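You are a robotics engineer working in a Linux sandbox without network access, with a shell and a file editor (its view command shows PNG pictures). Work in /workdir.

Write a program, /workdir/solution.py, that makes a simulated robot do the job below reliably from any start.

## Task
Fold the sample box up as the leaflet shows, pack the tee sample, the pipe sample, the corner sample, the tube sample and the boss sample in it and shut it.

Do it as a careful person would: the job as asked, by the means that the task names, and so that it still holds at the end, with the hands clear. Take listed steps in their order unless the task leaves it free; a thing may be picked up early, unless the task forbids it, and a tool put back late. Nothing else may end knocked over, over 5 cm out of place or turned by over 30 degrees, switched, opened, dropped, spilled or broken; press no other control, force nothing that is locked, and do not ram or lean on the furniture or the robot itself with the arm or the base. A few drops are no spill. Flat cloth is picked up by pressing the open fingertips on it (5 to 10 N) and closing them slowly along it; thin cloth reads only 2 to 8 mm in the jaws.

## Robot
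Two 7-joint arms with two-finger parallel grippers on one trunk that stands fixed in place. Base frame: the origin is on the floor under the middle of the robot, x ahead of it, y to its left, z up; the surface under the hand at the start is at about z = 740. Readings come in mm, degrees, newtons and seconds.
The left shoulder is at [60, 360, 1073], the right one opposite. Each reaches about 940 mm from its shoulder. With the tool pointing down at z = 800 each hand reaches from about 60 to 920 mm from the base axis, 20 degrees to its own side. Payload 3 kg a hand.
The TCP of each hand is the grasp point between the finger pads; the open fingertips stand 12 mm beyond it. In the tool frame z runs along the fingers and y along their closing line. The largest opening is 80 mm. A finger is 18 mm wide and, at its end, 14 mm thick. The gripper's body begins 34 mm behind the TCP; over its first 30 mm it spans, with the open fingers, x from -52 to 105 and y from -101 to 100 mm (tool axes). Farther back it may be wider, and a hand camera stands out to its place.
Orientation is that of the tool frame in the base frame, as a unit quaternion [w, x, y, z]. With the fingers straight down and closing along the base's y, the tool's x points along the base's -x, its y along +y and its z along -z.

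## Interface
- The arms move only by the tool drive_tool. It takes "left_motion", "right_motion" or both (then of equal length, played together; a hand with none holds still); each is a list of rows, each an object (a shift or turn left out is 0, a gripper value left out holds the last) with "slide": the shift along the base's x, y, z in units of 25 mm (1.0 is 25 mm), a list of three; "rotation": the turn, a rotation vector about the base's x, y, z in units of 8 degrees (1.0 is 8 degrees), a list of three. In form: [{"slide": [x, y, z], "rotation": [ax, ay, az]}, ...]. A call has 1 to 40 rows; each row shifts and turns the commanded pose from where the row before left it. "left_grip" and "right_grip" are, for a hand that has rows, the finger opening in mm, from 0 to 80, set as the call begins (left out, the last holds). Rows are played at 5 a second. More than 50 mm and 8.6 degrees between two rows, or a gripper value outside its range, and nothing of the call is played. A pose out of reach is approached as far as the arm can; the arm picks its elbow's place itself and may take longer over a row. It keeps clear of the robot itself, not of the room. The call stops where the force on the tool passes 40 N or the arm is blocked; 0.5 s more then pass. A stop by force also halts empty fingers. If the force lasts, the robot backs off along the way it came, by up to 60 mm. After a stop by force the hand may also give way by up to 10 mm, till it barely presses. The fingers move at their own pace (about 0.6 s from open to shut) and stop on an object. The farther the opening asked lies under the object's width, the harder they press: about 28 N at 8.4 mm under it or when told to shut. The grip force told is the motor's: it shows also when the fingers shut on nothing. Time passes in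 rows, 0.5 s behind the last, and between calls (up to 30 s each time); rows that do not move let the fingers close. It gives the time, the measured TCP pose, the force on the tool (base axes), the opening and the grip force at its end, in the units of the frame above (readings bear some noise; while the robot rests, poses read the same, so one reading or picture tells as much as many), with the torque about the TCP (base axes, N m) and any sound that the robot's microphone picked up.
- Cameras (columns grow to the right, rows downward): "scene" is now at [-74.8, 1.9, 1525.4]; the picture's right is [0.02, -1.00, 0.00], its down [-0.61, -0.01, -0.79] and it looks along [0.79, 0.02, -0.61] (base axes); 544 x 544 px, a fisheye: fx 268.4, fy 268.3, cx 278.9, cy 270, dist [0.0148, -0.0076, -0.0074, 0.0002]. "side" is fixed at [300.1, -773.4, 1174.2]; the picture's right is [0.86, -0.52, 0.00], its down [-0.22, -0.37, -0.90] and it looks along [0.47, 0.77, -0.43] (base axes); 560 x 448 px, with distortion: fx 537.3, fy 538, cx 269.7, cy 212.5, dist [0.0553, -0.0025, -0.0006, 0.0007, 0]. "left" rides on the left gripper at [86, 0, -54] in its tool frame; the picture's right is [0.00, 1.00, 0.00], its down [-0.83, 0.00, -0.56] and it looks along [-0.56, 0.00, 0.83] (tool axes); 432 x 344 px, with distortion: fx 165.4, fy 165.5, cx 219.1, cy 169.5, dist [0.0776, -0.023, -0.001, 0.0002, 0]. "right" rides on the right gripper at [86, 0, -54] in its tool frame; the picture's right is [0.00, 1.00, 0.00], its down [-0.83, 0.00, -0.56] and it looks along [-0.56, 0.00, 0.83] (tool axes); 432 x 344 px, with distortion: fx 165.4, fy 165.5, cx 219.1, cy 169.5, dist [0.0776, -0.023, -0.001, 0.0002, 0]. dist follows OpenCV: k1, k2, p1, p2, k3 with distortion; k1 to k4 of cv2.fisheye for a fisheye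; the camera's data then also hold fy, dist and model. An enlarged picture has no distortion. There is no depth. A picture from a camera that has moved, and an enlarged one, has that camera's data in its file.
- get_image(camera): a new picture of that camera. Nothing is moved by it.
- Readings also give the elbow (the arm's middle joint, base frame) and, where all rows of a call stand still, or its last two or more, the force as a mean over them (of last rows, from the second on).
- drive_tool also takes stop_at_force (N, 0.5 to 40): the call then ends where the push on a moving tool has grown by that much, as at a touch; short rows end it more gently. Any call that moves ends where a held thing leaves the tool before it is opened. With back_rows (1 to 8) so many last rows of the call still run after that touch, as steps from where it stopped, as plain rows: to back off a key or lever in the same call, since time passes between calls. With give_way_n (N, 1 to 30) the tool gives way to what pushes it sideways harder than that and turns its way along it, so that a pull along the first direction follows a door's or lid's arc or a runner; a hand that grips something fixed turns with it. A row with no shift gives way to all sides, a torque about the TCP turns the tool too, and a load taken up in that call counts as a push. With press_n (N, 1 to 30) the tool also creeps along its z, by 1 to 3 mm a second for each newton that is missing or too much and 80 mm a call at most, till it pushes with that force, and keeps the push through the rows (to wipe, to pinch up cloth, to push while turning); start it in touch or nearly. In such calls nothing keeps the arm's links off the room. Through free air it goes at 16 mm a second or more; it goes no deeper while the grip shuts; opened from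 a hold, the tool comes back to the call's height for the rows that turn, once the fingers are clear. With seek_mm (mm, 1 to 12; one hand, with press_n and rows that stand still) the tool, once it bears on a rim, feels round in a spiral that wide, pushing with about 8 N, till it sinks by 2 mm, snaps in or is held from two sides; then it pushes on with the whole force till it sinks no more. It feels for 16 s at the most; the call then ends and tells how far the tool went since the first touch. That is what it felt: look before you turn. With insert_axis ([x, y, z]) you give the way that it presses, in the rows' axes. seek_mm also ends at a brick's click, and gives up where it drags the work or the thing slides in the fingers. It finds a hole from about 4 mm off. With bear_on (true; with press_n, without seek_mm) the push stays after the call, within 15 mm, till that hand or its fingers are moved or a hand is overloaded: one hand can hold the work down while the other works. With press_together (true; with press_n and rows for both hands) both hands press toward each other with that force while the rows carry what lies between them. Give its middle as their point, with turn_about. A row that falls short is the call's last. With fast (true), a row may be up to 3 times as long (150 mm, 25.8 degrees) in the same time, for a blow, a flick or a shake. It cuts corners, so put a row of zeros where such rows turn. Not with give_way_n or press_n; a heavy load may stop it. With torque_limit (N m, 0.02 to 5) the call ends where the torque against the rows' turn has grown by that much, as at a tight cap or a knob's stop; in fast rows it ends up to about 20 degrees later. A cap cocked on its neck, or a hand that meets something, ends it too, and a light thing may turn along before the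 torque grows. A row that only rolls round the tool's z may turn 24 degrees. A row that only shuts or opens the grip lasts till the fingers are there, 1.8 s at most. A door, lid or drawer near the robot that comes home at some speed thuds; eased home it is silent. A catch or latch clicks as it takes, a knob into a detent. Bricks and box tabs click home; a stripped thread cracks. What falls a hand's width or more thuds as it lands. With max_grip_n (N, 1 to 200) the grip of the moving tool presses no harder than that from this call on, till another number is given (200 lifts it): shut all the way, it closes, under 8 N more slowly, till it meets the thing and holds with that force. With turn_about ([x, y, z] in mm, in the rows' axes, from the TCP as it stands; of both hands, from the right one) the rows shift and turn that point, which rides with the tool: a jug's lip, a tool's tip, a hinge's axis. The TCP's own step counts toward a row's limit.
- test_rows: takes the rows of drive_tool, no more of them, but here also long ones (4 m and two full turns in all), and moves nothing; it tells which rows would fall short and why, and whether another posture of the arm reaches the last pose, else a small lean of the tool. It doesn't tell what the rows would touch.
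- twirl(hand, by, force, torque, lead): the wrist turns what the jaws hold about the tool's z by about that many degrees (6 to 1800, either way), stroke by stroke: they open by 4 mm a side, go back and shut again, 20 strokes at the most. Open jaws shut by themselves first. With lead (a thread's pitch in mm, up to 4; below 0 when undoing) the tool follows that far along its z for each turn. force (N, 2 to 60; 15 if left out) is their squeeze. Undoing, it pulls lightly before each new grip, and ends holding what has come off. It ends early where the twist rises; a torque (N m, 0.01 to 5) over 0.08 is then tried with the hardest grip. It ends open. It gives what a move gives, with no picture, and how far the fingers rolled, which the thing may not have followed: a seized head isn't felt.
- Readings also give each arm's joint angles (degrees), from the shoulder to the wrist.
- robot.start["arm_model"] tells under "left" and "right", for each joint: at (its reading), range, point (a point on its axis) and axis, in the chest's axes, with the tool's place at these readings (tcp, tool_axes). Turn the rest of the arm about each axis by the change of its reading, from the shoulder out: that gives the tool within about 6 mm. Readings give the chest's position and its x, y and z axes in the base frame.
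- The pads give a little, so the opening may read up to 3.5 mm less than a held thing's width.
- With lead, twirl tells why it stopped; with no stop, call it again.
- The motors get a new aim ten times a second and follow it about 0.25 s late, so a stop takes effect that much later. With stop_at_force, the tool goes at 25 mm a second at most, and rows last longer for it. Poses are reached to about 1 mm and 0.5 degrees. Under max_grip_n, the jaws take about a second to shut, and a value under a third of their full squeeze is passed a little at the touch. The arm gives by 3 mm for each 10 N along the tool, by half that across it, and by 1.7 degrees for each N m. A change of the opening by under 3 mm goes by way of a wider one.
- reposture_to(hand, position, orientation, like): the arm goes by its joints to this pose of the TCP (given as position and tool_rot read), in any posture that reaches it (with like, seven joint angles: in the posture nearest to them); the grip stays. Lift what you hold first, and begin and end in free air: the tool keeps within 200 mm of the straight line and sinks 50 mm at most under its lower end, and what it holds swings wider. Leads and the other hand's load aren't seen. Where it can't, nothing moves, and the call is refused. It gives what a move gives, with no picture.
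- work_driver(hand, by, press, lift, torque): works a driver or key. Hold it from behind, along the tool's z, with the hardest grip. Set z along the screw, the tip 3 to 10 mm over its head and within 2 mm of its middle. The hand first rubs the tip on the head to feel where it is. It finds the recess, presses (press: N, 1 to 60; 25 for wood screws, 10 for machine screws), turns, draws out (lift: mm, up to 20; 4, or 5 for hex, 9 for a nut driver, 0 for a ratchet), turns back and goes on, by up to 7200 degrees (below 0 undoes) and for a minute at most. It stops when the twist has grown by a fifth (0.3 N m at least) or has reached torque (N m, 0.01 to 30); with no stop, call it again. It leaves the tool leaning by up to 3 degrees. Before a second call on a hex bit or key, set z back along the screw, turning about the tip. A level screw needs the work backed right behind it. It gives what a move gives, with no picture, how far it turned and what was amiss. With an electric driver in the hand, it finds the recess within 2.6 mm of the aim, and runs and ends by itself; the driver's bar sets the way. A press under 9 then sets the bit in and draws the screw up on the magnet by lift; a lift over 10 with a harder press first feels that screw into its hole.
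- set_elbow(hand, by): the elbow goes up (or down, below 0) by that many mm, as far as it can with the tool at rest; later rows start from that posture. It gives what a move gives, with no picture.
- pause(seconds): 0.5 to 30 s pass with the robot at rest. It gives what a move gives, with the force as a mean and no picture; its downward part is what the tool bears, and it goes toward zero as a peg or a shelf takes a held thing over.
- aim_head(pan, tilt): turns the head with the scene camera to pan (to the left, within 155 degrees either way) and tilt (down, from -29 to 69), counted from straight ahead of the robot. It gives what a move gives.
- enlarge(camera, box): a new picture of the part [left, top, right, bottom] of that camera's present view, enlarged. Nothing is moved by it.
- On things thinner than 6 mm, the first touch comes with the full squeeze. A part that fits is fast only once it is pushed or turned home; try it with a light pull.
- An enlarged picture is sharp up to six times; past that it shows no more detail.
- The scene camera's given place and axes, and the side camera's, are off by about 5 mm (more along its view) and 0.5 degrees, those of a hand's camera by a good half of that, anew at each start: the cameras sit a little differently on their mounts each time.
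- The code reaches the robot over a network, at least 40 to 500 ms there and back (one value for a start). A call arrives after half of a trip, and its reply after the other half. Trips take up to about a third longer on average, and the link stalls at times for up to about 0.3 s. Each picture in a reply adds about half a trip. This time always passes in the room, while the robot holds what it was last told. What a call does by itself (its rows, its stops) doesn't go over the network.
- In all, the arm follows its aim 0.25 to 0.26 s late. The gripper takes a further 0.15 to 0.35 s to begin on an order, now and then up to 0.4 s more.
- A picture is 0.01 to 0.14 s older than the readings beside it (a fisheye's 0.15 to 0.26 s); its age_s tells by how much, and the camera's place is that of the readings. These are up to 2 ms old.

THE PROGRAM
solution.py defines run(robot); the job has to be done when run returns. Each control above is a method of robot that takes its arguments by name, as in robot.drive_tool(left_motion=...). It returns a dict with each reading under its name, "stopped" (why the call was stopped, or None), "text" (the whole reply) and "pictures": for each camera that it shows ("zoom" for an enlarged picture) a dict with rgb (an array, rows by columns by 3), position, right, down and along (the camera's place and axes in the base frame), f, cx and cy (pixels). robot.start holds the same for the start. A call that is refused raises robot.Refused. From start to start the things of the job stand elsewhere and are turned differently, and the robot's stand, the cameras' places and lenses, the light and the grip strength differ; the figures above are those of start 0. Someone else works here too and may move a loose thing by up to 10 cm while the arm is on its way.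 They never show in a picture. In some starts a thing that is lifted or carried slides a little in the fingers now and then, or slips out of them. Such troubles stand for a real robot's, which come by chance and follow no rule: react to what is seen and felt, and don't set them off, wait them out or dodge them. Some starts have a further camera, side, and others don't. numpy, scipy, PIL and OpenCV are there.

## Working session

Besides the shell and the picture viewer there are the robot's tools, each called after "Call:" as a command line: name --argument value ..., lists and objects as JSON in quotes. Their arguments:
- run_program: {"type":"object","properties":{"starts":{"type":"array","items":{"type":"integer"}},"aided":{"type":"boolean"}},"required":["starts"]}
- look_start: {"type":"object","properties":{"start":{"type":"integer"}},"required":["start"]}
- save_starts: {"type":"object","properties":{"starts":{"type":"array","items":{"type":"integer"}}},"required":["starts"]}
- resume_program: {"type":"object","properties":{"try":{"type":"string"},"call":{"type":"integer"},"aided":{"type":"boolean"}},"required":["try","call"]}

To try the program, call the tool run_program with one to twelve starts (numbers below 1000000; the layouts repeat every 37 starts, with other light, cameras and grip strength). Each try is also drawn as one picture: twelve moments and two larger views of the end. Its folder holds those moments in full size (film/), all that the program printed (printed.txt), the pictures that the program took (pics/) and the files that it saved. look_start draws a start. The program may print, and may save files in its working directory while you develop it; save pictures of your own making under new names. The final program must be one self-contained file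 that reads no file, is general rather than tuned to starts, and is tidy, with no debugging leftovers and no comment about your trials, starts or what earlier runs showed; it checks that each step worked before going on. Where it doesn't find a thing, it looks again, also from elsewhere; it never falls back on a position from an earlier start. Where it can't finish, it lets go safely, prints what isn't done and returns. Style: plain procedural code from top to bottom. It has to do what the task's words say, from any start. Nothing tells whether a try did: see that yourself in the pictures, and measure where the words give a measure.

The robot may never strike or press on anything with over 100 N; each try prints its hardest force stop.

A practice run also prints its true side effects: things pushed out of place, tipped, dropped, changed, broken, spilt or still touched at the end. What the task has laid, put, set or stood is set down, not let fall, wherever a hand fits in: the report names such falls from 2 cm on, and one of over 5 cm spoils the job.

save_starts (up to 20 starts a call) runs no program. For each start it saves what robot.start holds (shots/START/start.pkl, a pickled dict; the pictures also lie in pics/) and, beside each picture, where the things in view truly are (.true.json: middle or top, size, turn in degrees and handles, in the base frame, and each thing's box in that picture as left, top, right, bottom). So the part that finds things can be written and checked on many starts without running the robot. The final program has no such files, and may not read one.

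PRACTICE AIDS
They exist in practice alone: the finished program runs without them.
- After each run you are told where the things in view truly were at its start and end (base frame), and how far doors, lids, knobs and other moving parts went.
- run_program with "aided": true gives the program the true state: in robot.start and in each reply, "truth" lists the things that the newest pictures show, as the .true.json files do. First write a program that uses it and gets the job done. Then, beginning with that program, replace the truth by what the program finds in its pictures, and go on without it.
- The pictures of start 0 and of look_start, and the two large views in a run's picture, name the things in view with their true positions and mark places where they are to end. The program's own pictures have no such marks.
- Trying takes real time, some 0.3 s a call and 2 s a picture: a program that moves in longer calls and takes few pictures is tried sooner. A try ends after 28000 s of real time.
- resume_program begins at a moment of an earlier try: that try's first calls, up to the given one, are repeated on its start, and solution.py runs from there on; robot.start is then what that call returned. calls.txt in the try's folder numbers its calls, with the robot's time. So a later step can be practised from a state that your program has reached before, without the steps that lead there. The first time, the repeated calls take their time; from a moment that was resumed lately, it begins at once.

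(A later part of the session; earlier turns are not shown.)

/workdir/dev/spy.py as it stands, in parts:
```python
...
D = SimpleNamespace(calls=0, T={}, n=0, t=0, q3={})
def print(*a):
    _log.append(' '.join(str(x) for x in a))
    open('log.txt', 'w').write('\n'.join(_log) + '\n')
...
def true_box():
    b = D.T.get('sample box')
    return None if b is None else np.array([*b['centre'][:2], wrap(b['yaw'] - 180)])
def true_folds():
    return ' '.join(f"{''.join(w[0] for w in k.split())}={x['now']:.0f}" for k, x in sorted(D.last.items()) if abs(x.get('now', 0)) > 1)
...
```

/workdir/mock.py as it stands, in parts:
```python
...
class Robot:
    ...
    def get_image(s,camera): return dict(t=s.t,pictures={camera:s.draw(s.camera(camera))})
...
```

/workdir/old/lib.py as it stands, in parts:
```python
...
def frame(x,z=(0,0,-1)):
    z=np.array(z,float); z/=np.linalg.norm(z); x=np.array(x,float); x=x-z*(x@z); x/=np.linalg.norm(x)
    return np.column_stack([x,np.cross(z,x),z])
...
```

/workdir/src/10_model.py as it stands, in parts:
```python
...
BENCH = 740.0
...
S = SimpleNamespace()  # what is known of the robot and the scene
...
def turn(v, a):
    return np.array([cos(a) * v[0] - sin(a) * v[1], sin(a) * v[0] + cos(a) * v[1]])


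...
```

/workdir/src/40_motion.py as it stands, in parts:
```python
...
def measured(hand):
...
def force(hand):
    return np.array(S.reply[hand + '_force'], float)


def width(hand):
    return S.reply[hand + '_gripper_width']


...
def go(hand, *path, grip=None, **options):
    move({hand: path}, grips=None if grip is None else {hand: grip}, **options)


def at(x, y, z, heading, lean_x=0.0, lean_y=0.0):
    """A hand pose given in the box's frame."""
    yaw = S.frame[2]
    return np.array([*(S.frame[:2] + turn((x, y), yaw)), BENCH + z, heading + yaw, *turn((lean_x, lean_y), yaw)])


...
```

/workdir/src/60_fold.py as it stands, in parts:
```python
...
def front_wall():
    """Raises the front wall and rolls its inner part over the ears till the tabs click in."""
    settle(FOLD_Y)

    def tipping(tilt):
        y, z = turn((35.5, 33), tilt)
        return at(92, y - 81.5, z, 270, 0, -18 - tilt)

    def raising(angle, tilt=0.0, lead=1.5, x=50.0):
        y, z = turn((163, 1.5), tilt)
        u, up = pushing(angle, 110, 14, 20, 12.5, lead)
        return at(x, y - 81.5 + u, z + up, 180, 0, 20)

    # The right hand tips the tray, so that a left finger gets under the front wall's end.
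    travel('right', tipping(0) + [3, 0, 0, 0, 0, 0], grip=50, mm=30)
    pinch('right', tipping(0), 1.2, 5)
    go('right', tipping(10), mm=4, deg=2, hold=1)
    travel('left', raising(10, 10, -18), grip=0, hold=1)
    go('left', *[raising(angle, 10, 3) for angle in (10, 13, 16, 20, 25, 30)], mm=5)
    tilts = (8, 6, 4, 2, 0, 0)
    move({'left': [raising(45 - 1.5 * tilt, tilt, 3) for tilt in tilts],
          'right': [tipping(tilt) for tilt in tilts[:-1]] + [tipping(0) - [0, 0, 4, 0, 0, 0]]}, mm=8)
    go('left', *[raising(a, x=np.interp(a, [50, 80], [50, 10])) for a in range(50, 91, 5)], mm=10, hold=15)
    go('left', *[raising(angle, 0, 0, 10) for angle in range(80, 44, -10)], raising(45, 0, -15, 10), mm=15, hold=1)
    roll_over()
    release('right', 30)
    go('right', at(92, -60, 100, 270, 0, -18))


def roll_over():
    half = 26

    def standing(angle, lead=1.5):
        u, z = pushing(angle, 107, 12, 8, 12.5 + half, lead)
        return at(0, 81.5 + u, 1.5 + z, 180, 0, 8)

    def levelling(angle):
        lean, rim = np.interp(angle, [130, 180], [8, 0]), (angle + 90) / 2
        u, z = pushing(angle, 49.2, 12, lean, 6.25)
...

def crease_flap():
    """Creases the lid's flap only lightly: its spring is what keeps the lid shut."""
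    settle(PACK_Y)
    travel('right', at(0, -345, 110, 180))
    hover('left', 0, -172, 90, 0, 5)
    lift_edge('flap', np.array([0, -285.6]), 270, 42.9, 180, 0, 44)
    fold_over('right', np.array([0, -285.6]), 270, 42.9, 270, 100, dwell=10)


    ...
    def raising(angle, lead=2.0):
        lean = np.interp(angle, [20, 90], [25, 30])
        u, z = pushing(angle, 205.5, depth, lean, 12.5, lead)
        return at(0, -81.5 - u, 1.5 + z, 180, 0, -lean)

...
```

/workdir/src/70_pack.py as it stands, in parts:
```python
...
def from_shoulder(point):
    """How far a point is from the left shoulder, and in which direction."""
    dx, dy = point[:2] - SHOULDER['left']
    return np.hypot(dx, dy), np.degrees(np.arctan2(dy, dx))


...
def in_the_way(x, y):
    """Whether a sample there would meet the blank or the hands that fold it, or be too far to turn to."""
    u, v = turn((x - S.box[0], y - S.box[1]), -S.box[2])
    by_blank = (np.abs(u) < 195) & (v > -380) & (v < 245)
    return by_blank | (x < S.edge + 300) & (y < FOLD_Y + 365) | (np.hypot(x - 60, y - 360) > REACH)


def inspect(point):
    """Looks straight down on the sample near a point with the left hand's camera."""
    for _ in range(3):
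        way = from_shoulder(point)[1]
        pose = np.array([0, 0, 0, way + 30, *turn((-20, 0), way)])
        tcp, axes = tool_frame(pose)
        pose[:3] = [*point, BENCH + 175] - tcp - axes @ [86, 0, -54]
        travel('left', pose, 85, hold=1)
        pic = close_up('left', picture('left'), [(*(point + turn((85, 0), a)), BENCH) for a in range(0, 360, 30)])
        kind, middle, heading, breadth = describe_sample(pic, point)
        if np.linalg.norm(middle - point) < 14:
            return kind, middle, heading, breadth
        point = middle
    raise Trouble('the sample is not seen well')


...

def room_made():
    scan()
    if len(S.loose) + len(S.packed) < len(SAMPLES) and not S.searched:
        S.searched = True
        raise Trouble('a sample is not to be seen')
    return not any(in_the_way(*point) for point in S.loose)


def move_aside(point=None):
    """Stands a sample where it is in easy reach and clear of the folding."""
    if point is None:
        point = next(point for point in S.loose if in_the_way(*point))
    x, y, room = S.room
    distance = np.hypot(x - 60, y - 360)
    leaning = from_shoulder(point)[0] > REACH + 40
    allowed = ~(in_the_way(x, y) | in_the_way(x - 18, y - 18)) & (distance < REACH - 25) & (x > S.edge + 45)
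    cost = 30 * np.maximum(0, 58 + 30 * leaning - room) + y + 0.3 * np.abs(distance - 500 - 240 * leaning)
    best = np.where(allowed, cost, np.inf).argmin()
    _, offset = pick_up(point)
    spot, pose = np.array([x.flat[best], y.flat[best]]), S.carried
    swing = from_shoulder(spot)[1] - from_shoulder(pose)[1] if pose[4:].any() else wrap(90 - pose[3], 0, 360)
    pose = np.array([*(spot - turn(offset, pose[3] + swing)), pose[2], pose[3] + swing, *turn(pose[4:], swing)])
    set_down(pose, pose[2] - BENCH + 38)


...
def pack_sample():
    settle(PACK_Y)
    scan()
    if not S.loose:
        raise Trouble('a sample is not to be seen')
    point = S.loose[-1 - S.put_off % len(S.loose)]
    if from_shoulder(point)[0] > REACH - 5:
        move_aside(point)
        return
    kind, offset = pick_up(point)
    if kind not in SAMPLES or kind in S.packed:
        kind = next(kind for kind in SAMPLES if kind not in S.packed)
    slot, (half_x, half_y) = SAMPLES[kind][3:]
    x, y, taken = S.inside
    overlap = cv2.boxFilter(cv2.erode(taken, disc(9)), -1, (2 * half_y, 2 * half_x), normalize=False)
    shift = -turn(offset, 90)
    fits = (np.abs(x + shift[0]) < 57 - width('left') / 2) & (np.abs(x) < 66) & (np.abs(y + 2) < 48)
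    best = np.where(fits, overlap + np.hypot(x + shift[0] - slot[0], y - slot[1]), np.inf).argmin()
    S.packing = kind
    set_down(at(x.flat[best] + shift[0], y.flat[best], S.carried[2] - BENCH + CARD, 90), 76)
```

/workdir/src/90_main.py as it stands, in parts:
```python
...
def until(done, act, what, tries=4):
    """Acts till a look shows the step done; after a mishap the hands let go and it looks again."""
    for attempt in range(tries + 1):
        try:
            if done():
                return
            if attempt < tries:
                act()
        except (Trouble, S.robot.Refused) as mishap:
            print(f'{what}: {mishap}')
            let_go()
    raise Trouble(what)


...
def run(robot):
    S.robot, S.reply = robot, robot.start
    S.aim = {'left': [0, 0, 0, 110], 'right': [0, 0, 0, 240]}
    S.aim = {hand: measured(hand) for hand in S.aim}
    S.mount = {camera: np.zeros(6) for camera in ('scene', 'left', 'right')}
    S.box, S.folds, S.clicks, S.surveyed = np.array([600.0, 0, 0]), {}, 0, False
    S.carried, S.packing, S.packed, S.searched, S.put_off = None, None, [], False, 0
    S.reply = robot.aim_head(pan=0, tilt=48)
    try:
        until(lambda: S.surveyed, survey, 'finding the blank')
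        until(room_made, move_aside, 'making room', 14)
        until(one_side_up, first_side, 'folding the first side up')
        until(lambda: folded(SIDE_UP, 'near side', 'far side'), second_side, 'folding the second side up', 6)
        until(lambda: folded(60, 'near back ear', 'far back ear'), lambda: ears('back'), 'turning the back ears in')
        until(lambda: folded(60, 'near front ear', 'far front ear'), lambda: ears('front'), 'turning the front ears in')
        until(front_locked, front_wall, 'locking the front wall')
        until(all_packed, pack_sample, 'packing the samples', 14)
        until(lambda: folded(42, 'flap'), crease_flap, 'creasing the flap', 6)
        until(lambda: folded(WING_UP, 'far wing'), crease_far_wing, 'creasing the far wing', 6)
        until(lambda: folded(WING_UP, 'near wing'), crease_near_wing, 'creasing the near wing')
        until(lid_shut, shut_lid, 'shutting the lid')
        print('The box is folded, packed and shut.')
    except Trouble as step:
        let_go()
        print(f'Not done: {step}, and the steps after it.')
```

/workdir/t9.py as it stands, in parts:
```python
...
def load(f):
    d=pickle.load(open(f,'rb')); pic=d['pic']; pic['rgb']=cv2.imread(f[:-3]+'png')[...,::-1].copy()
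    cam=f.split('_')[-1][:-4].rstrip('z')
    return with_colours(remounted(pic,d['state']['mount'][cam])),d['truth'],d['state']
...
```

```bash
cd /workdir && python3 - <<'E'
from PIL import Image
fs=['runs/047_start27/p0492_right.png','runs/047_start27/p0519_scenez.png','runs/047_start27/film/10_1284s.png','runs/047_start27/film/11_1366s.png']
ims=[Image.open(f).convert('RGB') for f in fs]
print([i.size for i in ims])
W=Image.new('RGB',(1400,1100))
for k,i in enumerate(ims):
    i.thumbnail((700,550)) if max(i.size)>700 else None
    s=min(700/i.size[0],550/i.size[1]); i=i.resize((int(i.size[0]*s),int(i.size[1]*s)))
    W.paste(i,((k%2)*700,(k//2)*550))
W.save('pics/s.png')
E
sed -n '490,520p' runs/047_start27/calls.txt | cut -c1-220
```

```text
[(432, 344), (544, 544), (640, 400), (640, 400)]
490 1045.6 s get_image
491 1048.3 s drive_tool
492 1048.4 s get_image
493 1052.4 s drive_tool
494 1056.4 s drive_tool
495 1058.3 s drive_tool
496 1060.3 s drive_tool
497 1062.5 s drive_tool
498 1067.5 s drive_tool
499 1069.7 s drive_tool
500 1071.5 s drive_tool
501 1073.3 s drive_tool
502 1078.1 s drive_tool
503 1082.9 s drive_tool
504 1084.7 s drive_tool
505 1088.7 s drive_tool
506 1091.4 s drive_tool
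507 1093.0 s drive_tool
508 1096.0 s drive_tool
509 1098.0 s drive_tool
510 1102.6 s drive_tool
511 1105.0 s drive_tool
512 1108.2 s drive_tool
513 1112.6 s drive_tool
514 1114.2 s drive_tool
515 1116.1 s drive_tool
516 1120.3 s drive_tool
517 1122.3 s reposture_to
518 1122.4 s get_image
519 1122.6 s enlarge
520 1127.7 s drive_tool
```

View /workdir/pics/s.png

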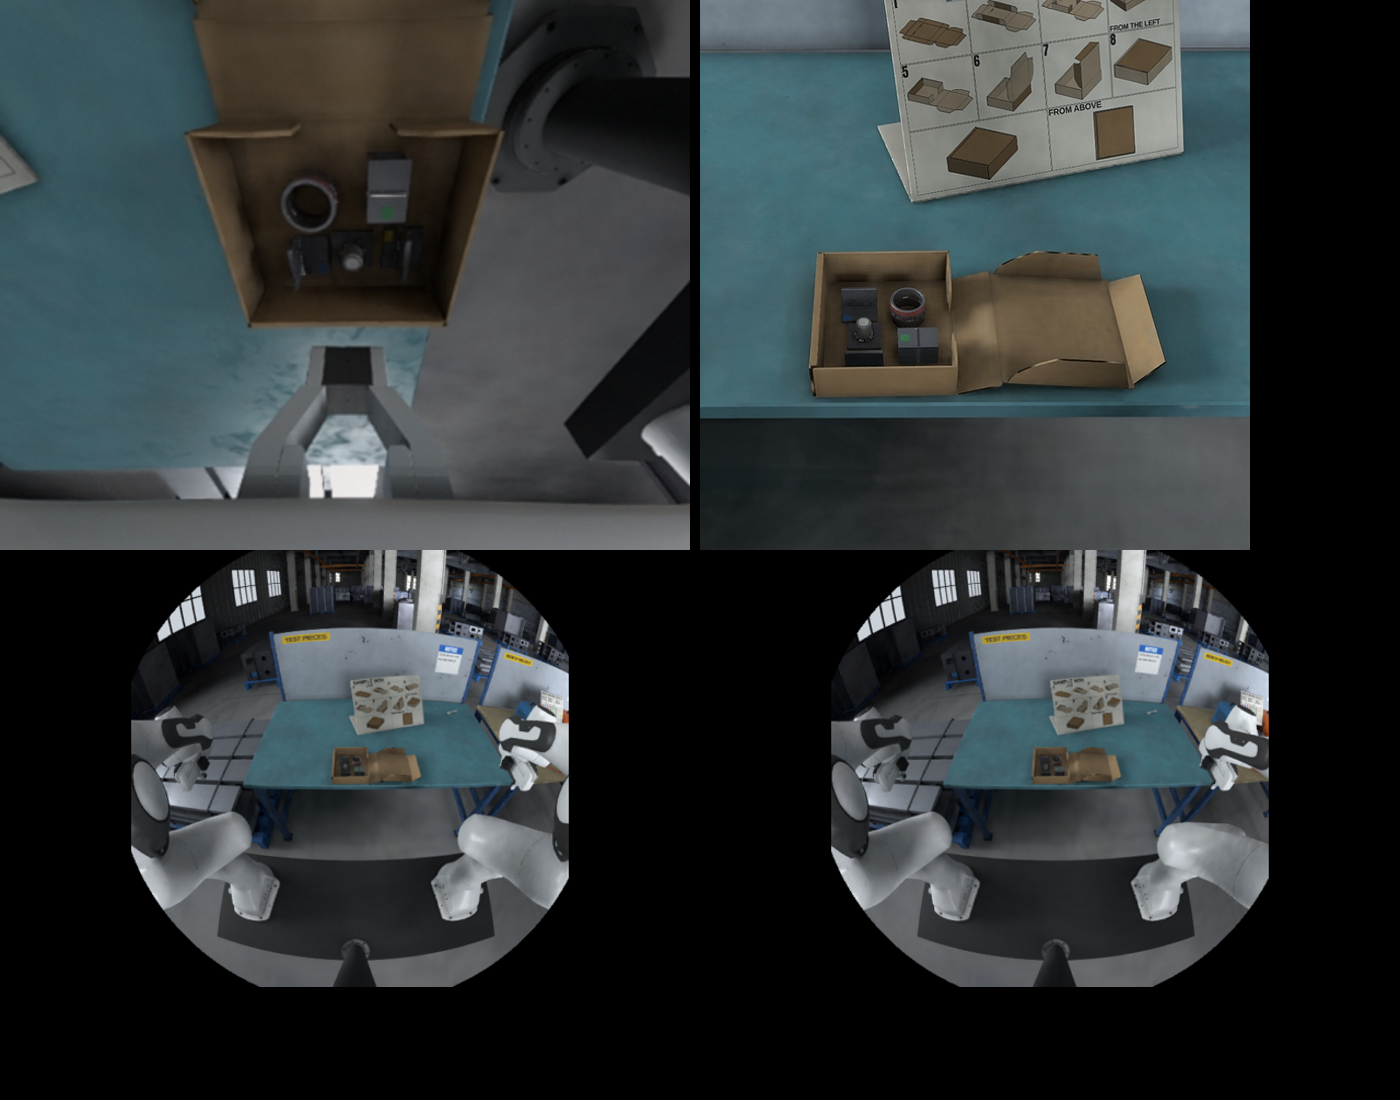

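```bash
cd /workdir && grep -n "^def " dev/steps.py; sed -n '/^def raise_lid/,/^def shut2/p' dev/steps.py; sed -n '/^def shut2/,$p' dev/steps.py; cat dev/e13.py; cat runs/042_start10/log.txt | cut -c1-260 | head -60
```

```text
1:def low(lx,ly,hd):
5:def hover(h,x,y,hd,lx,ly,grip=0,z0=3):
9:def bear(h,force=24):
17:def press(h,x,y,hd,lx,ly,force=24,grip=0,z0=3):
19:def pushing(th,L,d,beta,w=9,lead=0):
26:def gap(pose,rects):
32:def reach(pose,x,y): return np.linalg.norm(pose[:2]+turn((x,y),pose[2])-(60,360))
33:def setup():
37:def drag(force=12):
48:def work_pose():
58:def hold_base(s):
61:def hook_fold(h,hinge,out,L,hd,a0,d0,end,side=0,holder=None,dwell=25):
74:def park(h):
77:def friction_lift(hinge,out,L,hd,side):
89:def carry(h,G,goal,lift=1):
94:def move_blank(s,goal,y=-55):
100:def twist_ear(h,s,e,end=155,a0=0):
109:def state(update=False):
117:def tilted(p,a,y0=-81.5):
122:def front_wall():
135:def roll_over():
154:def move_tray(goal):
158:def sides():
164:def ears():
174:def shift():
178:def pack():
193:def to_middle():
195:def flap():
198:def far_wing():
201:def near_wing():
205:def raise_lid():
214:def shut():
232:def angles():
235:def until(f,name):
241:def corner(y,z,beta,grip,front):
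245:def shut2():
def raise_lid():
    def Q(a):
        y,z=turn((150,22),a); return B(86.8,-81.5-y,1.5+z,270,0,a-10)
    p=Q(0); p[2]=840
    M('left',B(0,78.5,100,180),24); M('left',B(0,78.5,22,180)); M('left',B(0,78.5,22,180),0,hold=4); rep('front','l')
    M('right',p,44); M('right',Q(0),mm=20); M('right',Q(0),0,hold=4); rep('wing','r')
    M('right',[Q(a) for a in range(5,46,5)],mm=15,hold=10); rep('45','r'); look('45',lim=LID)
    M('right',[Q(a) for a in range(40,19,-5)],mm=15)
    M('right',Q(20),44,hold=3); up('right',170); print(state(True))
def shut():
    def A(th,lead=1.5,d=16):
        beta=np.interp(th,[20,90],[20,30]); u,z=pushing(th,205.5,d,beta,9,lead)
        return B(0,-81.5-u,1.5+z,270,0,-beta)
    def C(th,lead=1.5):
        beta=np.interp(th,[90,170],[30,5]); u,z=pushing(th,154.5,16,beta,9,lead)
        return B(0,-81.5-u,52.6+z,270,0,-beta)
    p=A(10,-18); q=p.copy(); q[2]=900
    M('right',[q,p],0,hold=1)
    M('right',[A(t,2) for t in range(10,61,5)],mm=20); rep('60','r'); look('60',lim=LID)
    M('right',[A(t,2) for t in range(65,91,5)],mm=20); rep('90','r'); look('90',lim=LID)
    M('left',S.cmd['left'],24,hold=3); M('left',[B(0,78.5,80,180),B(0,300,150,180)])
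    for a,b in ((95,110),(115,130),(135,150),(152,162),(164,170),(172,176),(178,182)):
        M('right',[C(t) for t in np.linspace(a,b,4)],mm=12); rep(f'{b}','r'); look(f'{b}',lim=LID)
    S.r=S.robot.pause(seconds=5); print(S.r['text'][-80:])
    M('right',S.cmd['right']+[0,0,15,0,0,0],mm=3); look('15',lim=LID); up('right',200); look('free',lim=LID)
    S.r=S.robot.pause(seconds=20); look('later',lim=LID)

def angles():
    r=S.robot.get_image(camera='side'); t={x['name'].replace('sample box ',''):x for x in things(r)}
    return t
def until(f,name):
    for _ in range(3):
        f(); state(True)
        if S.T[name]['now']>30: return
    raise Abort(name)

def corner(y,z,beta,grip,front):
    "hand (closing along y, leaning back by beta) with one tip corner of the front finger at y, z"
    e=np.array([cos(beta),sin(beta)]); c=np.array([y,z])-e*(grip/2+front)
    return B(0,c[0],c[1],180,0,-beta)
def shut2():
def shut2():
    def A(th,lead=2,d=16):
        beta=np.interp(th,[20,90],[25,30]); u,z=pushing(th,205.5,d,beta,12.5,lead)
        return B(0,-81.5-u,1.5+z,180,0,-beta)
    def C(l,r,grip=80):
        y,z=turn((r,1.5),90-l); return corner(y-81.5,z+52.6,30,grip,12.5*(l<60))
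    def F(l,f,r,back=0):
        y,z=turn((153,0),90-l)+turn((r,1.5+back),90-l-f); e=np.array([cos(30),-sin(30)])*9
        return B(0,y-81.5+e[0],z+52.6+e[1],90,0,30)
    p=A(10,-22); q=p.copy(); q[2]=900
    M('right',[q,p],0,hold=1)
    M('right',[A(t) for t in range(10,61,5)],mm=20); rep('60','r'); look('60',lim=LID)
    M('right',[A(t) for t in range(65,91,5)],mm=20); rep('90','r'); look('90',lim=LID)
    M('left',S.cmd['left'],24,hold=3); M('left',[B(0,78.5,80,180),B(0,260,130,90,0,30)])
    M('right',[C(l,138,0) for l in range(5,41,5)],mm=20); rep('l40','r'); look('l40',lim=LID)
    M('right',C(40,138),80,mm=20); rep('open','r')
    M('right',[C(l,r) for l,r in ((45,120),(50,100),(55,85),(59,80),(62,68),(68,68))],mm=10,hold=1); rep('l68','r'); look('l68',lim=LID)
    M('left',[F(68,50,30,25)],0); M('left',[F(68,f,30) for f in (50,60,70,80,90,100,108)],mm=4,hold=1); rep('flap'); look('flap',lim=LID)
    go(left=[F(70,105,30),F(72,103,28),F(74,101,26),F(77,98,22)],right=[C(l,68) for l in (70,72,74,77)],mm=3,hold=1); rep('in'); look('in',lim=LID)
    M('left',[F(77,98,22,20),B(0,260,130,90,0,30)],mm=20); look('left off',lim=LID)
    M('right',[C(l,68) for l in (80,85,90,93)],mm=2,hold=15); rep('home','r'); look('home',lim=LID)
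    M('right',S.cmd['right']+[0,0,10,0,0,0],mm=2); look('10',lim=LID); up('right',200); look('free',lim=LID)
    S.r=S.robot.pause(seconds=30); look('later',lim=LID)
WING=162; FLAP=100
_f,_w=flap,far_wing
def flap(): state(True); until(_f,'lid flap')
def far_wing(): until(_w,'left lid wing')
def main():
    stages(flap,far_wing,near_wing,raise_lid,shut2)
## flap 183
table t=475 | r [   0.3 -343.7    0.5] F [-0.8  0.1  3.5] e [0. 0. 0.] w 0.2
hold t=481 | l [  -1.  -187.4    3.5] F [-8.8  8.3 29.3] e [-1.  -2.4 15.1] w 0.1
push t=484 | l [  -1.  -187.4    3.4] F [-8.8  9.  28.2] e [-1.  -2.4 15. ] w 0.1 | r [  -0.3 -341.6    0.3] F [ -0.3 -16.2   4.5] e [0. 0. 0.] w 0.2
lift t=486 | l [  -0.4 -186.7    4.1] F [-12.2  16.8  30.3] e [-0.4 -1.7 15.7] w 0.1 | r [  -0.6 -329.    32.1] F [  2.  -21.5  -6.2] e [-0.6 -8.1 -2. ] w 0.2
  [1 stage1] lbe=90 ls=90 lf=18 rbe=90 rs=89 lid [   3. -209.    1.] box [1. 0. 1.] yaw 1 tilt 0
90 t=497 | l [   0.  -187.2    3.4] F [-6.7 11.  29.5] e [ 0.  -2.2 15. ] w 0.1 | r [   0.3 -294.4   29. ] F [-1.2 -2.8  0.5] e [ 0.3  0.1 -1. ] w 0.2
over t=503 | l [   0.  -187.3    3.4] F [-7.  10.3 29.4] e [ 0.  -2.3 15. ] w 0.1 | r [   0.7 -288.3   28.6] F [-0.1 -2.1  0.2] e [ 0.7  0.  -0.6] w 0.2
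  [2 over] lbe=90 ls=90 lf=104 rbe=90 rs=89 lid [   3. -210.    1.] box [1. 0. 1.] yaw 1 tilt 0
lbe=90 ls=90 lf=59 rbe=90 rs=89 box [1. 0.] 1
## far_wing 203
table t=522 | r [ 147.7 -209.9    2.4] F [ 0.6 -1.3  2.6] e [0. 0. 0.] w 0.2
hold t=528 | l [ -38.5 -206.4    4.6] F [-4.5 11.6 30. ] e [-0.5 -1.4 14.3] w 0.1
push t=531 | l [ -38.5 -206.5    4.6] F [-4.  11.6 29.4] e [-0.5 -1.5 14.3] w 0.1 | r [ 142.  -208.9    2.6] F [6.7 1.5 1.6] e [0. 0. 0.] w 0.2
lift t=534 | l [ -38.8 -206.9    4.6] F [-4.2 10.4 28.7] e [-0.8 -1.9 14.3] w 0.1 | r [ 124.4 -209.6   36.9] F [ 5.3 -1.2 -0.4] e [2.1 0.4 0.8] w 0.2
  [3 stage1] lbe=90 llw=23 ls=90 lf=59 rbe=90 rs=89 lid [  -1.7 -210.     1. ] box [-0. -1.  1.] yaw 0 tilt 0
90 t=544 | l [ -38.9 -207.2    4.7] F [-4.   9.9 29.3] e [-0.9 -2.2 14.4] w 0.1 | r [  99.4 -215.1   30.7] F [ 5.  -0.2  0.6] e [ 3.6 -0.1  0.4] w 0.2
over t=553 | l [ -38.9 -207.3    4.7] F [-4.8  9.5 28.2] e [-0.9 -2.3 14.4] w 0.1 | r [  54.2 -214.7   17.4] F [ 3.7 -0.5  3.5] e [1.9 0.3 2.4] w 0.2
  [4 over] lbe=90 llw=158 ls=90 lf=59 rbe=90 rs=89 lid [  -1.7 -211.     1. ] box [-0. -2.  1.] yaw 0 tilt 0
lbe=90 llw=93 ls=90 lf=59 rbe=90 wt=79 box [-0. -1.] 0
## near_wing 223
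hold t=583 | r [  31.9 -205.1    4.6] F [-4.  -5.3 25.7] e [ 1.9 -0.1  8.6] w 0.2
90 t=588 | l [ -98.5 -205.3   29. ] F [-3.2 -0.2 -1.4] e [-2.8 -0.3 -1.3] w 0.1 | r [  32.1 -205.     4.6] F [-2.5 -5.2 24.8] e [2.1 0.  8.6] w 0.2
over t=596 | l [ -54.7 -206.    15.1] F [-2.7 -1.3  2.8] e [-2.4 -1.   0.1] w 0.1 | r [  32.2 -204.6    4.4] F [-1.8 -4.1 24.6] e [2.2 0.4 8.4] w 0.2
  [5 over] lbe=90 llw=93 ls=90 lf=59 rbe=90 rlw=164 rs=89 lid [  -0.7 -210.     1. ] box [0. 0. 1.] yaw 0 tilt 0
lbe=90 llw=93 ls=90 lf=59 rbe=90 rlw=96 rs=89 box [0. 0.] 0
## raise_lid 237
front t=615 | l [-0.3 77.9 20.3] F [-1.6 -0.1  0.3] e [-0.3 -0.6 -1.7] w 9.0
wing t=623 | r [  88.3 -229.3   24.4] F [-1.5  0.7  0.9] e [1.5 2.2 0.9] w 2.9
45 t=628 | r [  88.3 -171.6  122.2] F [ 0.6 -2.3 -1.6] e [ 1.5  0.4 -0.9] w 2.9
  [6 45] fw=90 iw=102 llw=90 ls=90 l=4 lf=59 rfe=90 rs=89 wt=78 lid [   1. -174.   92.] box [ 1. -0.  3.] yaw 0 tilt 1
fw=90 iw=102 lfe=90 llw=90 ls=90 lf=59 rfe=90 rs=89 wt=78 box [ 1. -0.] 0
## shut2 249
60 t=644 | r [   0.9 -187.1  159.2] F [ 1.3  0.1 -0.8] e [ 0.9  0.3 -0.4] w 0.2
  [7 60] fw=90 iw=103 llw=90 l=12 lf=51 rfe=90 rlw=96 rs=89 wt=78 lid [  -0.6 -147.   110. ] box [0. 0. 1.] yaw 0 tilt 0
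90 t=647 | r [  1.2 -91.8 184.5] F [-0.2 -0.2  0. ] e [ 1.2 -0.  -0.2] w 0.2
  [8 90] fw=90 iw=103 llw=90 l=10 lf=51 rfe=90 rlw=96 rs=89 wt=78 lid [ -0.4 -83.  129. ] box [0. 0. 1.] yaw 0 tilt 0
l40 t=656 | r [  0.1  -2.6 152.1] F [-0.2 -0.4  1.6] e [ 0.1  2.2 -0.9] w 0.2
  [9 l40] bw=90 fw=90 iw=102 llw=90 ls=90 l=40 lf=51 rlw=96 wt=77 lid [ -0.5 -31.  110. ] box [0. 0. 1.] yaw 0 tilt 0
open t=659 | r [  0.7 -39.8 132.4] F [-0.3 -1.3  0.5] e [ 0.7 -0.4 -0.7] w 80.1
l68 t=662 | r [  1.  -53.2  60.4] F [-0.3 -1.4  1.5] e [1.  0.4 0.9] w 80.1
  [10 l68] bw=90 lbe=90 llw=90 ls=90 l=67 rbe=90 rlw=96 rs=89 wt=77 lid [ -0.2 -11.   82. ] box [0. 0. 1.] yaw 0 tilt 0
flap t=669 | l [-0.5 71.8 75.1] F [-0.3  2.4  0.6] e [-0.5  0.1 -0.5] w 0.2 | r [  0.9 -53.2  59.9] F [-0.7 -1.3  1.4] e [0.9 0.4 0.4] w 80.1
  [11 flap] bw=85 fw=90 iw=102 lbe=90 l=74 lf=99 rbe=89 rfe=90 wt=77 lid [ -0.3 -15.   80. ] box [0. 0. 1.] yaw 0 tilt 0
in t=672 | l [-0.6 78.2 59.5] F [0.2 0.2 0.4] e [-0.6 -0.5 -1.2] w 0.2 | r [  1.3 -50.3  51.2] F [-0.2 -3.7  3.9] e [ 1.3 -0.1  1.9] w 80.2
  [12 in] bw=87 fw=90 iw=102 lbe=89 l=79 lf=93 rbe=89 rfe=90 wt=77 lid [ -0.2 -10.   71. ] box [0. 0. 1.] yaw 0 tilt 0
  [13 left off] bw=87 lbe=89 llw=90 ls=90 l=79 lf=93 rbe=89 rlw=96 rs=89 lid [ -0.2 -10.   71. ] box [0. 0. 1.] yaw 0 tilt 0
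home t=683 | r [  0.  -47.5  30.8] F [ 0.7 -2.   4.5] e [0.  0.6 0.3] w 80.2
  [14 home] bw=89 lbe=90 llw=90 ls=90 l=94 lf=86 rbe=90 rlw=96 rs=90 lid [-0.1 -5.  49. ] box [0. 1. 1.] yaw 0 tilt 0
  [15 10] bw=89 lbe=90 llw=90 ls=90 l=94 lf=86 rbe=90 rlw=96 rs=90 lid [-0.1 -4.  49. ] box [0. 2. 1.] yaw 0 tilt 0
  [16 free] bw=88 lbe=90 llw=90 ls=90 l=94 rbe=90 rlw=96 rs=90 wt=77 lid [-0.1 -4.  49. ] box [0.1 3.  1. ] yaw 0 tilt 0
  [17 later] bw=88 lbe=90 llw=90 ls=90 l=94 rbe=90 rlw=96 rs=90 wt=77 lid [-0.1 -4.  49. ] box [0.1 3.  1. ] yaw 0 tilt 0
```

```bash
cd /workdir && for s in 17 3; do sed -n '/locking/,$p' runs/047_start$s/log.txt | cut -c1-330 | head -14; done; sed -n '/making room/,$p' runs/047_start26/log.txt | cut -c1-300 | head -14; python3 - <<'E'
import pickle
L=pickle.load(open('layouts.pkl','rb'))
print(type(L), len(L)); print(L[26] if not isinstance(L,dict) else L[26])
E
```

```text
## locking the front wall call 243 t=537
   [247] box [ 594. -113.   -1.] err [-1.1 -0.7 -0.2] 0.79 
   [259] left hand out of reach, approached as far as the arm can: row 17 (row 17: the arm would meet the other arm; short by 3.0 mm and 1.0 degrees)
   [260] left hand out of reach, approached as far as the arm can: row 1 (row 1: the arm would meet the other arm; short by 4.0 mm and 0.0 degrees)
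locking the front wall: the left hand fell short
   [266] reposture_to left [  7.  14.   8. 127.  -4.  39. -72.]
   [270] box [ 578. -103.    1.] err [-0.9 -0.6  0.1] 0.64 f=0/52 r=0/34
   [279] box [ 596. -110.    0.] err [-1.  -0.5  0.2] 0.59 f=0/51 r=0/34
   [291] left hand out of reach, approached as far as the arm can: row 17 (row 17: the arm would meet the other arm; short by 3.0 mm and 1.0 degrees)
   [292] left hand out of reach, approached as far as the arm can: row 1 (row 1: the arm would meet the other arm; short by 4.0 mm and 0.0 degrees)
locking the front wall: the left hand fell short
   [294] left hand out of reach, approached as far as the arm can: row 1 (row 1: the arm would meet the other arm; short by 5.0 mm and 0.0 degrees)
   [301] box [ 581. -106.    3.] err [-1.2 -0.2 -0.3] 0.64 f=0/52 r=0/37
   [310] box [ 597. -111.    0.] err [-1.9 -0.6  0.1] 0.58 f=0/52 r=0/37
## locking the front wall call 213 t=570
   [217] box [ 497. -114.   -2.] err [ 0.5 -1.1  0.2] 0.82 
   [229] left hand out of reach, approached as far as the arm can: row 17 (row 17: the arm would meet the other arm; short by 4.0 mm and 1.0 degrees)
   [230] left hand out of reach, approached as far as the arm can: row 1 (row 1: the arm would meet the other arm; short by 5.0 mm and 0.0 degrees)
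locking the front wall: the left hand fell short
   [236] reposture_to left [  7.  15.   8. 128.  -3.  38. -72.]
   [240] box [ 501. -112.   -2.] err [ 0.4 -1.7 -0. ] 0.63 f=0/52 r=0/34
   [252] left hand out of reach, approached as far as the arm can: row 17 (row 17: the arm would meet the other arm; short by 3.0 mm and 1.0 degrees)
   [253] left hand out of reach, approached as far as the arm can: row 1 (row 1: the arm would meet the other arm; short by 5.0 mm and 0.0 degrees)
locking the front wall: the left hand fell short
   [262] box [ 504. -110.   -3.] err [-0.1 -0.9  0.4] 0.63 f=0/52 r=0/38
   [274] left hand out of reach, approached as far as the arm can: row 17 (row 17: the arm would meet the other arm; short by 3.0 mm and 1.0 degrees)
   [275] left hand out of reach, approached as far as the arm can: row 1 (row 1: the arm would meet the other arm; short by 4.0 mm and 0.0 degrees)
locking the front wall: the left hand fell short
## making room call 13 t=27
   [15] reposture_to right [ -18.  -38.  -16.  162.  -12.   55. -114.]
   [17] scan boss[640.  -8.]e14 pipe[528.  -4.]e7 tube[414. -56.]e10 corner[554. 132.]e5 tee[392.  74.]e9 5
   [20] inspect boss is boss err [-0.9 -0.8] -0 tilt 0
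   [32] reposture_to left [ -21.  -38.  -14.  162.  -10.   55. -116.]
   [34] scan boss[692.  50.]e15 pipe[528.  -4.]e7 tube[414. -56.]e10 corner[554. 132.]e5 tee[392.  74.]e9 5
   [37] inspect pipe is pipe err [-1.7  0.2] 0 tilt 0
   [43] stopped in row 3 (left hand): the held thing left the tool; the commanded pose is now the measured one
making room: stopped in row 3 (left hand): the held thing left the tool; the commanded pose is now the measured one
   [47] reposture_to left [ -24.  -38.  -10.  162.   -7.   55. -118.]
   [49] scan boss[692.  50.]e15 pipe[672. 120.]e6 tube[412. -56.]e9 corner[554. 132.]e5 tee[392.  74.]e9 5
   [50] drive_tool left [ -38.  -69.  103.  141.  104.   53. -204.]
   [52] inspect tube is tube err [-1.4  0.8] 0 tilt 0
   [64] reposture_to left [ -16.  -39.  -19.  162.  -14.   56. -113.]
<class 'dict'> 37
{'edge': np.float64(343.0), 'samples': array([[399.,  79.],
       [522.,   0.],
       [558., 133.],
       [406., -49.],
       [653.,  -4.]]), 'box': [644.0, -242.0], 'yaw': -159.0}
```

```bash
cd /workdir && python3 - <<'E'
import re
def sub(f,a,b,n=1):
    s=open(f).read(); assert s.count(a)>=1,(f,a); assert n==0 or s.count(a)==n,(f,a,s.count(a)); open(f,'w').write(s.replace(a,b))
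f='src/60_fold.py'
sub(f,"""        y, z = turn((35.5, 33), tilt)
        return at(92, y - 81.5, z, 270, 0, -18 - tilt)""","""        y, z = turn((30, 33), tilt)
        return at(92, y - 81.5, z, 270, 0, -24 - tilt)""")
sub(f,"go('right', at(92, -60, 100, 270, 0, -18))","go('right', at(92, -70, 100, 270, 0, -24))")
s=open(f).read()
i=s.index('def roll_over'); j=s.index('def crease_flap')
body=s[i:j].replace('half = 26','x, half = -15, 26').replace('at(0, ','at(x, ')
open(f,'w').write(s[:i]+body+s[j:])
sub(f,"""[50, 80], [50, 10]""","""[50, 80], [50, 0]""")
sub(f,"""raising(angle, 0, 0, 10) for angle in range(80, 44, -10)], raising(45, 0, -15, 10)""","""raising(angle, 0, 0, 0) for angle in range(80, 44, -10)], raising(45, 0, -15, 0)""")
f='src/70_pack.py'
sub(f,"""        way = from_shoulder(point)[1]
        pose = np.array([0, 0, 0, way + 30, *turn((-20, 0), way)])""","""        distance, way = from_shoulder(point)
        swing = np.interp(distance, [480, 640], [100, 0])
        pose = np.array([0, 0, 0, way + max(30, swing), *turn((-20, 0), way + swing)])""")
sub(f,"""        point = next(point for point in S.loose if in_the_way(*point))""","""        point = in_turn([point for point in S.loose if in_the_way(*point)])""")
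sub(f,"""    point = S.loose[-1 - S.put_off % len(S.loose)]""","""    point = in_turn(S.loose[::-1])""")
sub(f,"""def room_made():""","""def in_turn(points):
    \"\"\"The first of these samples; after each mishap, another one.\"\"\"
    return points[S.mishaps % len(points)]


def room_made():""")
f='src/90_main.py'
sub(f,"""    for attempt in range(tries + 1):
        try:""","""    S.mishaps = 0
    for attempt in range(tries + 1):
        try:""")
sub(f,"""            print(f'{what}: {mishap}')
""","""            print(f'{what}: {mishap}')
            S.mishaps += 1
""")
sub(f,"S.searched, S.put_off = None, None, [], False, 0","S.searched = None, None, [], False")
E
cat >> dev/spy.py <<'E'
TRACE = {'shut_lid'}
_trace = []
D.tracing = False
def local(h):
    p = measured(h); return np.array([*turn(p[:2] - S.frame[:2], -S.frame[2]), p[2] - BENCH])
_move = move
def move(paths, *a, **kw):
    try: _move(paths, *a, **kw)
    finally:
        if D.tracing:
            try: S.robot.get_image(camera='side' if 'side' in S.robot.start['pictures'] else 'scene')
            except Exception: S.robot.get_image(camera='scene')
            t = true_box(); b = D.last.get('sample box', {})
            _trace.append(f'[{D.calls}] ' + ' '.join(f'{h[0]}{local(h).round()} F{force(h).round()} w{width(h):.0f}' for h in paths) + f" | {' '.join(w for w in true_folds().split() if w.split('=')[0] in D.tracing)} box{'' if t is None else (t - S.frame).round()} t{b.get('tilt')}")
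            open('trace.txt', 'w').write('\n'.join(_trace) + '\n')
def tracing(name, keys):
    f = globals()[name]
    def g(*a, **kw):
        D.tracing = name in TRACE and keys; _trace.append('## ' + name)
        try: return f(*a, **kw)
        finally: D.tracing = False
    globals()[name] = g
tracing('shut_lid', ('bw', 'l', 'lf', 'llw', 'rlw')); tracing('front_wall', ('fw', 'wt', 'iw'))
E
sed -n 1,80p mock.py; ./mk2.sh dev/d1.py && time python3 mock.py
```

```text
"""Kinematic mock: runs solution.py offline, only to catch Python errors."""
import sys,os,pickle,runpy,numpy as np,cv2,time
from scipy.spatial.transform import Rotation as R
os.makedirs('/tmp/mock',exist_ok=True); os.chdir('/tmp/mock')
G={}; exec(open('/workdir/solution.py').read(),G)
st=pickle.load(open('/workdir/shots/17/start.pkl','rb')); L=pickle.load(open('/workdir/layouts.pkl','rb'))[17]
W=dict(box=np.array([*L['box'],L['yaw']-180.]),folds={},held=None)
SAM={k:np.array([*p,20.]) for k,p in zip(('tee','pipe','corner','tube','boss'),L['samples'])}
SIZE=dict(tee=(25,19,(200,190,40)),pipe=(23,23,None),corner=(25,17,(60,90,220)),tube=(27,18,(40,170,60)),boss=(20,20,None))
WID=dict(tee=4.8,pipe=41,corner=4,tube=30,boss=17)
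class Robot:
    class Refused(Exception): pass
    def __init__(s):
        s.start=st; s.t=0; s.p={h:np.array(st[h+'_position']) for h in('left','right')}; s.R={h:R.from_quat([0,1,0,0]) for h in s.p}; s.w={h:80. for h in s.p}
    def reply(s,text=''):
        r=dict(t=s.t,text=text,stopped=None)
        for h in s.p:
            x,y,z,w=s.R[h].as_quat()
            r.update({h+'_position':s.p[h].tolist(),h+'_tool_rot':[w,x,y,z],h+'_force':[0,0,30.*(s.p[h][2]<759.5)],h+'_gripper_width':s.w[h],h+'_joint angles':[0,0,40*(int(s.t)%7==0),90,0,50,0],h+'_finger_force':0,h+'_wrist_torque':[0,0,0]})
        return r
    def aim_head(s,**k): return s.reply()
    def pause(s,**k): return s.reply()
    def reposture_to(s,**k): return s.reply()
    def drive_tool(s,**k):
        for h in s.p:
            if h+'_grip' in k:
                s.w[h]=k[h+'_grip']; assert 0<=s.w[h]<=80
                if h=='left' and s.w[h]>0: W['held']=None
                if s.w[h]==0 and s.p[h][2]<800:
                    near=[n for n in SAM if np.linalg.norm(SAM[n][:2]-s.p[h][:2])<22]
                    s.w[h]=WID[near[0]] if near and h=='left' else 9 if h=='left' and W['folds'].get('inner') else 2.5
                    if near and h=='left': W['held']=near[0]
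            rows=k.get(h+'_motion',[]); assert len(rows)<=40
            for r in rows:
                assert np.linalg.norm(r['slide'])<=2 and np.linalg.norm(r['rotation'])<=8.6/8,r
                s.p[h]=s.p[h]+25*np.array(r['slide']); s.R[h]=R.from_rotvec(8*np.array(r['rotation']),degrees=True)*s.R[h]
        if W['held']: SAM[W['held']][:2]=s.p['left'][:2]
        s.t+=1
        return s.reply('heard: click, click' if k.get('max_grip_n') else '')
    def camera(s,c):
        pic={k:v for k,v in st['pictures'][c].items()}
        if c!='scene':
            A=s.R[c].as_matrix(); pic.update(position=s.p[c]+A@[86,0,-54],right=A@[0,1,0],down=A@[-.829,0,-.559],along=A@[-.559,0,.829])
        return pic
    def draw(s,pic):
        im=np.zeros(pic['rgb'].shape,np.uint8)+100
        def poly(P,col):
            P=np.array(P,float); P=P[(P-pic['position'])@pic['along']>20]
            if len(P)>2: cv2.fillConvexPoly(im,cv2.convexHull((G['project'](pic,P)*8).astype(np.int32)),col,cv2.LINE_8,3)
        for x in np.arange(L['edge'],1200,50):
            for y in range(-800,550,50): poly([(x+a,y+b,740) for a in(0,50) for b in(0,50)],(70,120,125))
        for r in G['shape'](W['box'],W['folds']): poly(r.reshape(-1,3),(170,130,85))
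        if not W['folds'].get('lid'):
          for n,p in SAM.items():
            a,b,col=SIZE[n]; f=lambda u,v:(*(p[:2]+G['turn']((u,v),p[2])),745)
            poly([f(a*np.cos(t),a*np.sin(t)) for t in np.arange(0,6.3,.3)] if n=='pipe' else [f(u,v) for u in(-a,a) for v in(-b,b)],(105,105,110))
            if col: poly([f(u,v) for u in(8,17) for v in(-13,-4)],col)
        return dict(pic,rgb=im)
    def get_image(s,camera): return dict(t=s.t,pictures={camera:s.draw(s.camera(camera))})
    def enlarge(s,camera,box):
        pic=s.camera(camera); assert box[2]>box[0] and box[3]>box[1]
        k=pic['rgb'].shape[1]/max(box[2]-box[0],box[3]-box[1])/1.2
        z=dict(pic,f=pic['f']*k,fy=pic['fy']*k,cx=(pic['cx']-box[0])*k,cy=(pic['cy']-box[1])*k)
        return dict(t=s.t,pictures={'zoom':s.draw(z)})
def hook(name,before=None,after=None):
    f=G[name]
    def g(*a,**k):
        if before: before(*a)
        r=f(*a,**k)
        if after: after(*a)
        return r
    G[name]=g
F=W['folds']; S=G['S']
hook('hover',after=lambda h,x,y,*a:(x,y)==(0,-10) and W['box'].__setitem__(0,L['edge']+108))
hook('hook_side',after=lambda:F.update({'near side':82})); hook('carry_box',after=lambda *a:W.update(box=S.box.copy()))
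hook('fold_over',after=lambda h,c,way,l,*a:F.update({{(0,51.5):'far side',(180,51.5):'near side',(270,42.9):'flap',(0,43.2):'far wing',(180,43.2):'near wing'}[way,l]:{51.5:82,42.9:59,43.2:94}[l]}))
hook('twist_ear',after=lambda h,n:F.update({n:90})); hook('roll_over',before=lambda:F.update(front=90,rim=79,inner=100))
hook('shut_lid',after=lambda:F.update(back=90,lid=90,flap=90))
t=time.time(); G['run'](Robot()); print('mock time',round(time.time()-t))
if '_log' in G: print(''.join(open('log.txt').readlines()[-int((sys.argv+[6])[1]):]))
1255 solution.py
mock time 43
   [429] box [601.  20.   0.] err  0.91 nw=94/nan
## shutting the lid call 429 t=320
   [429] shut False ns=81 fs=81 nbe=90 fbe=90 nfe=90 ffe=90 f=90 r=79 i=100 f=59 fw=94 nw=94 || 
   [501] shut True ns=81 fs=81 nbe=90 fbe=90 nfe=90 ffe=90 f=90 r=79 i=100 f=59 fw=94 nw=94 b=88 l=90 || 
The box is folded, packed and shut.
t=344

real	0m44.588s
user	0m40.542s
sys	0m3.136s
```

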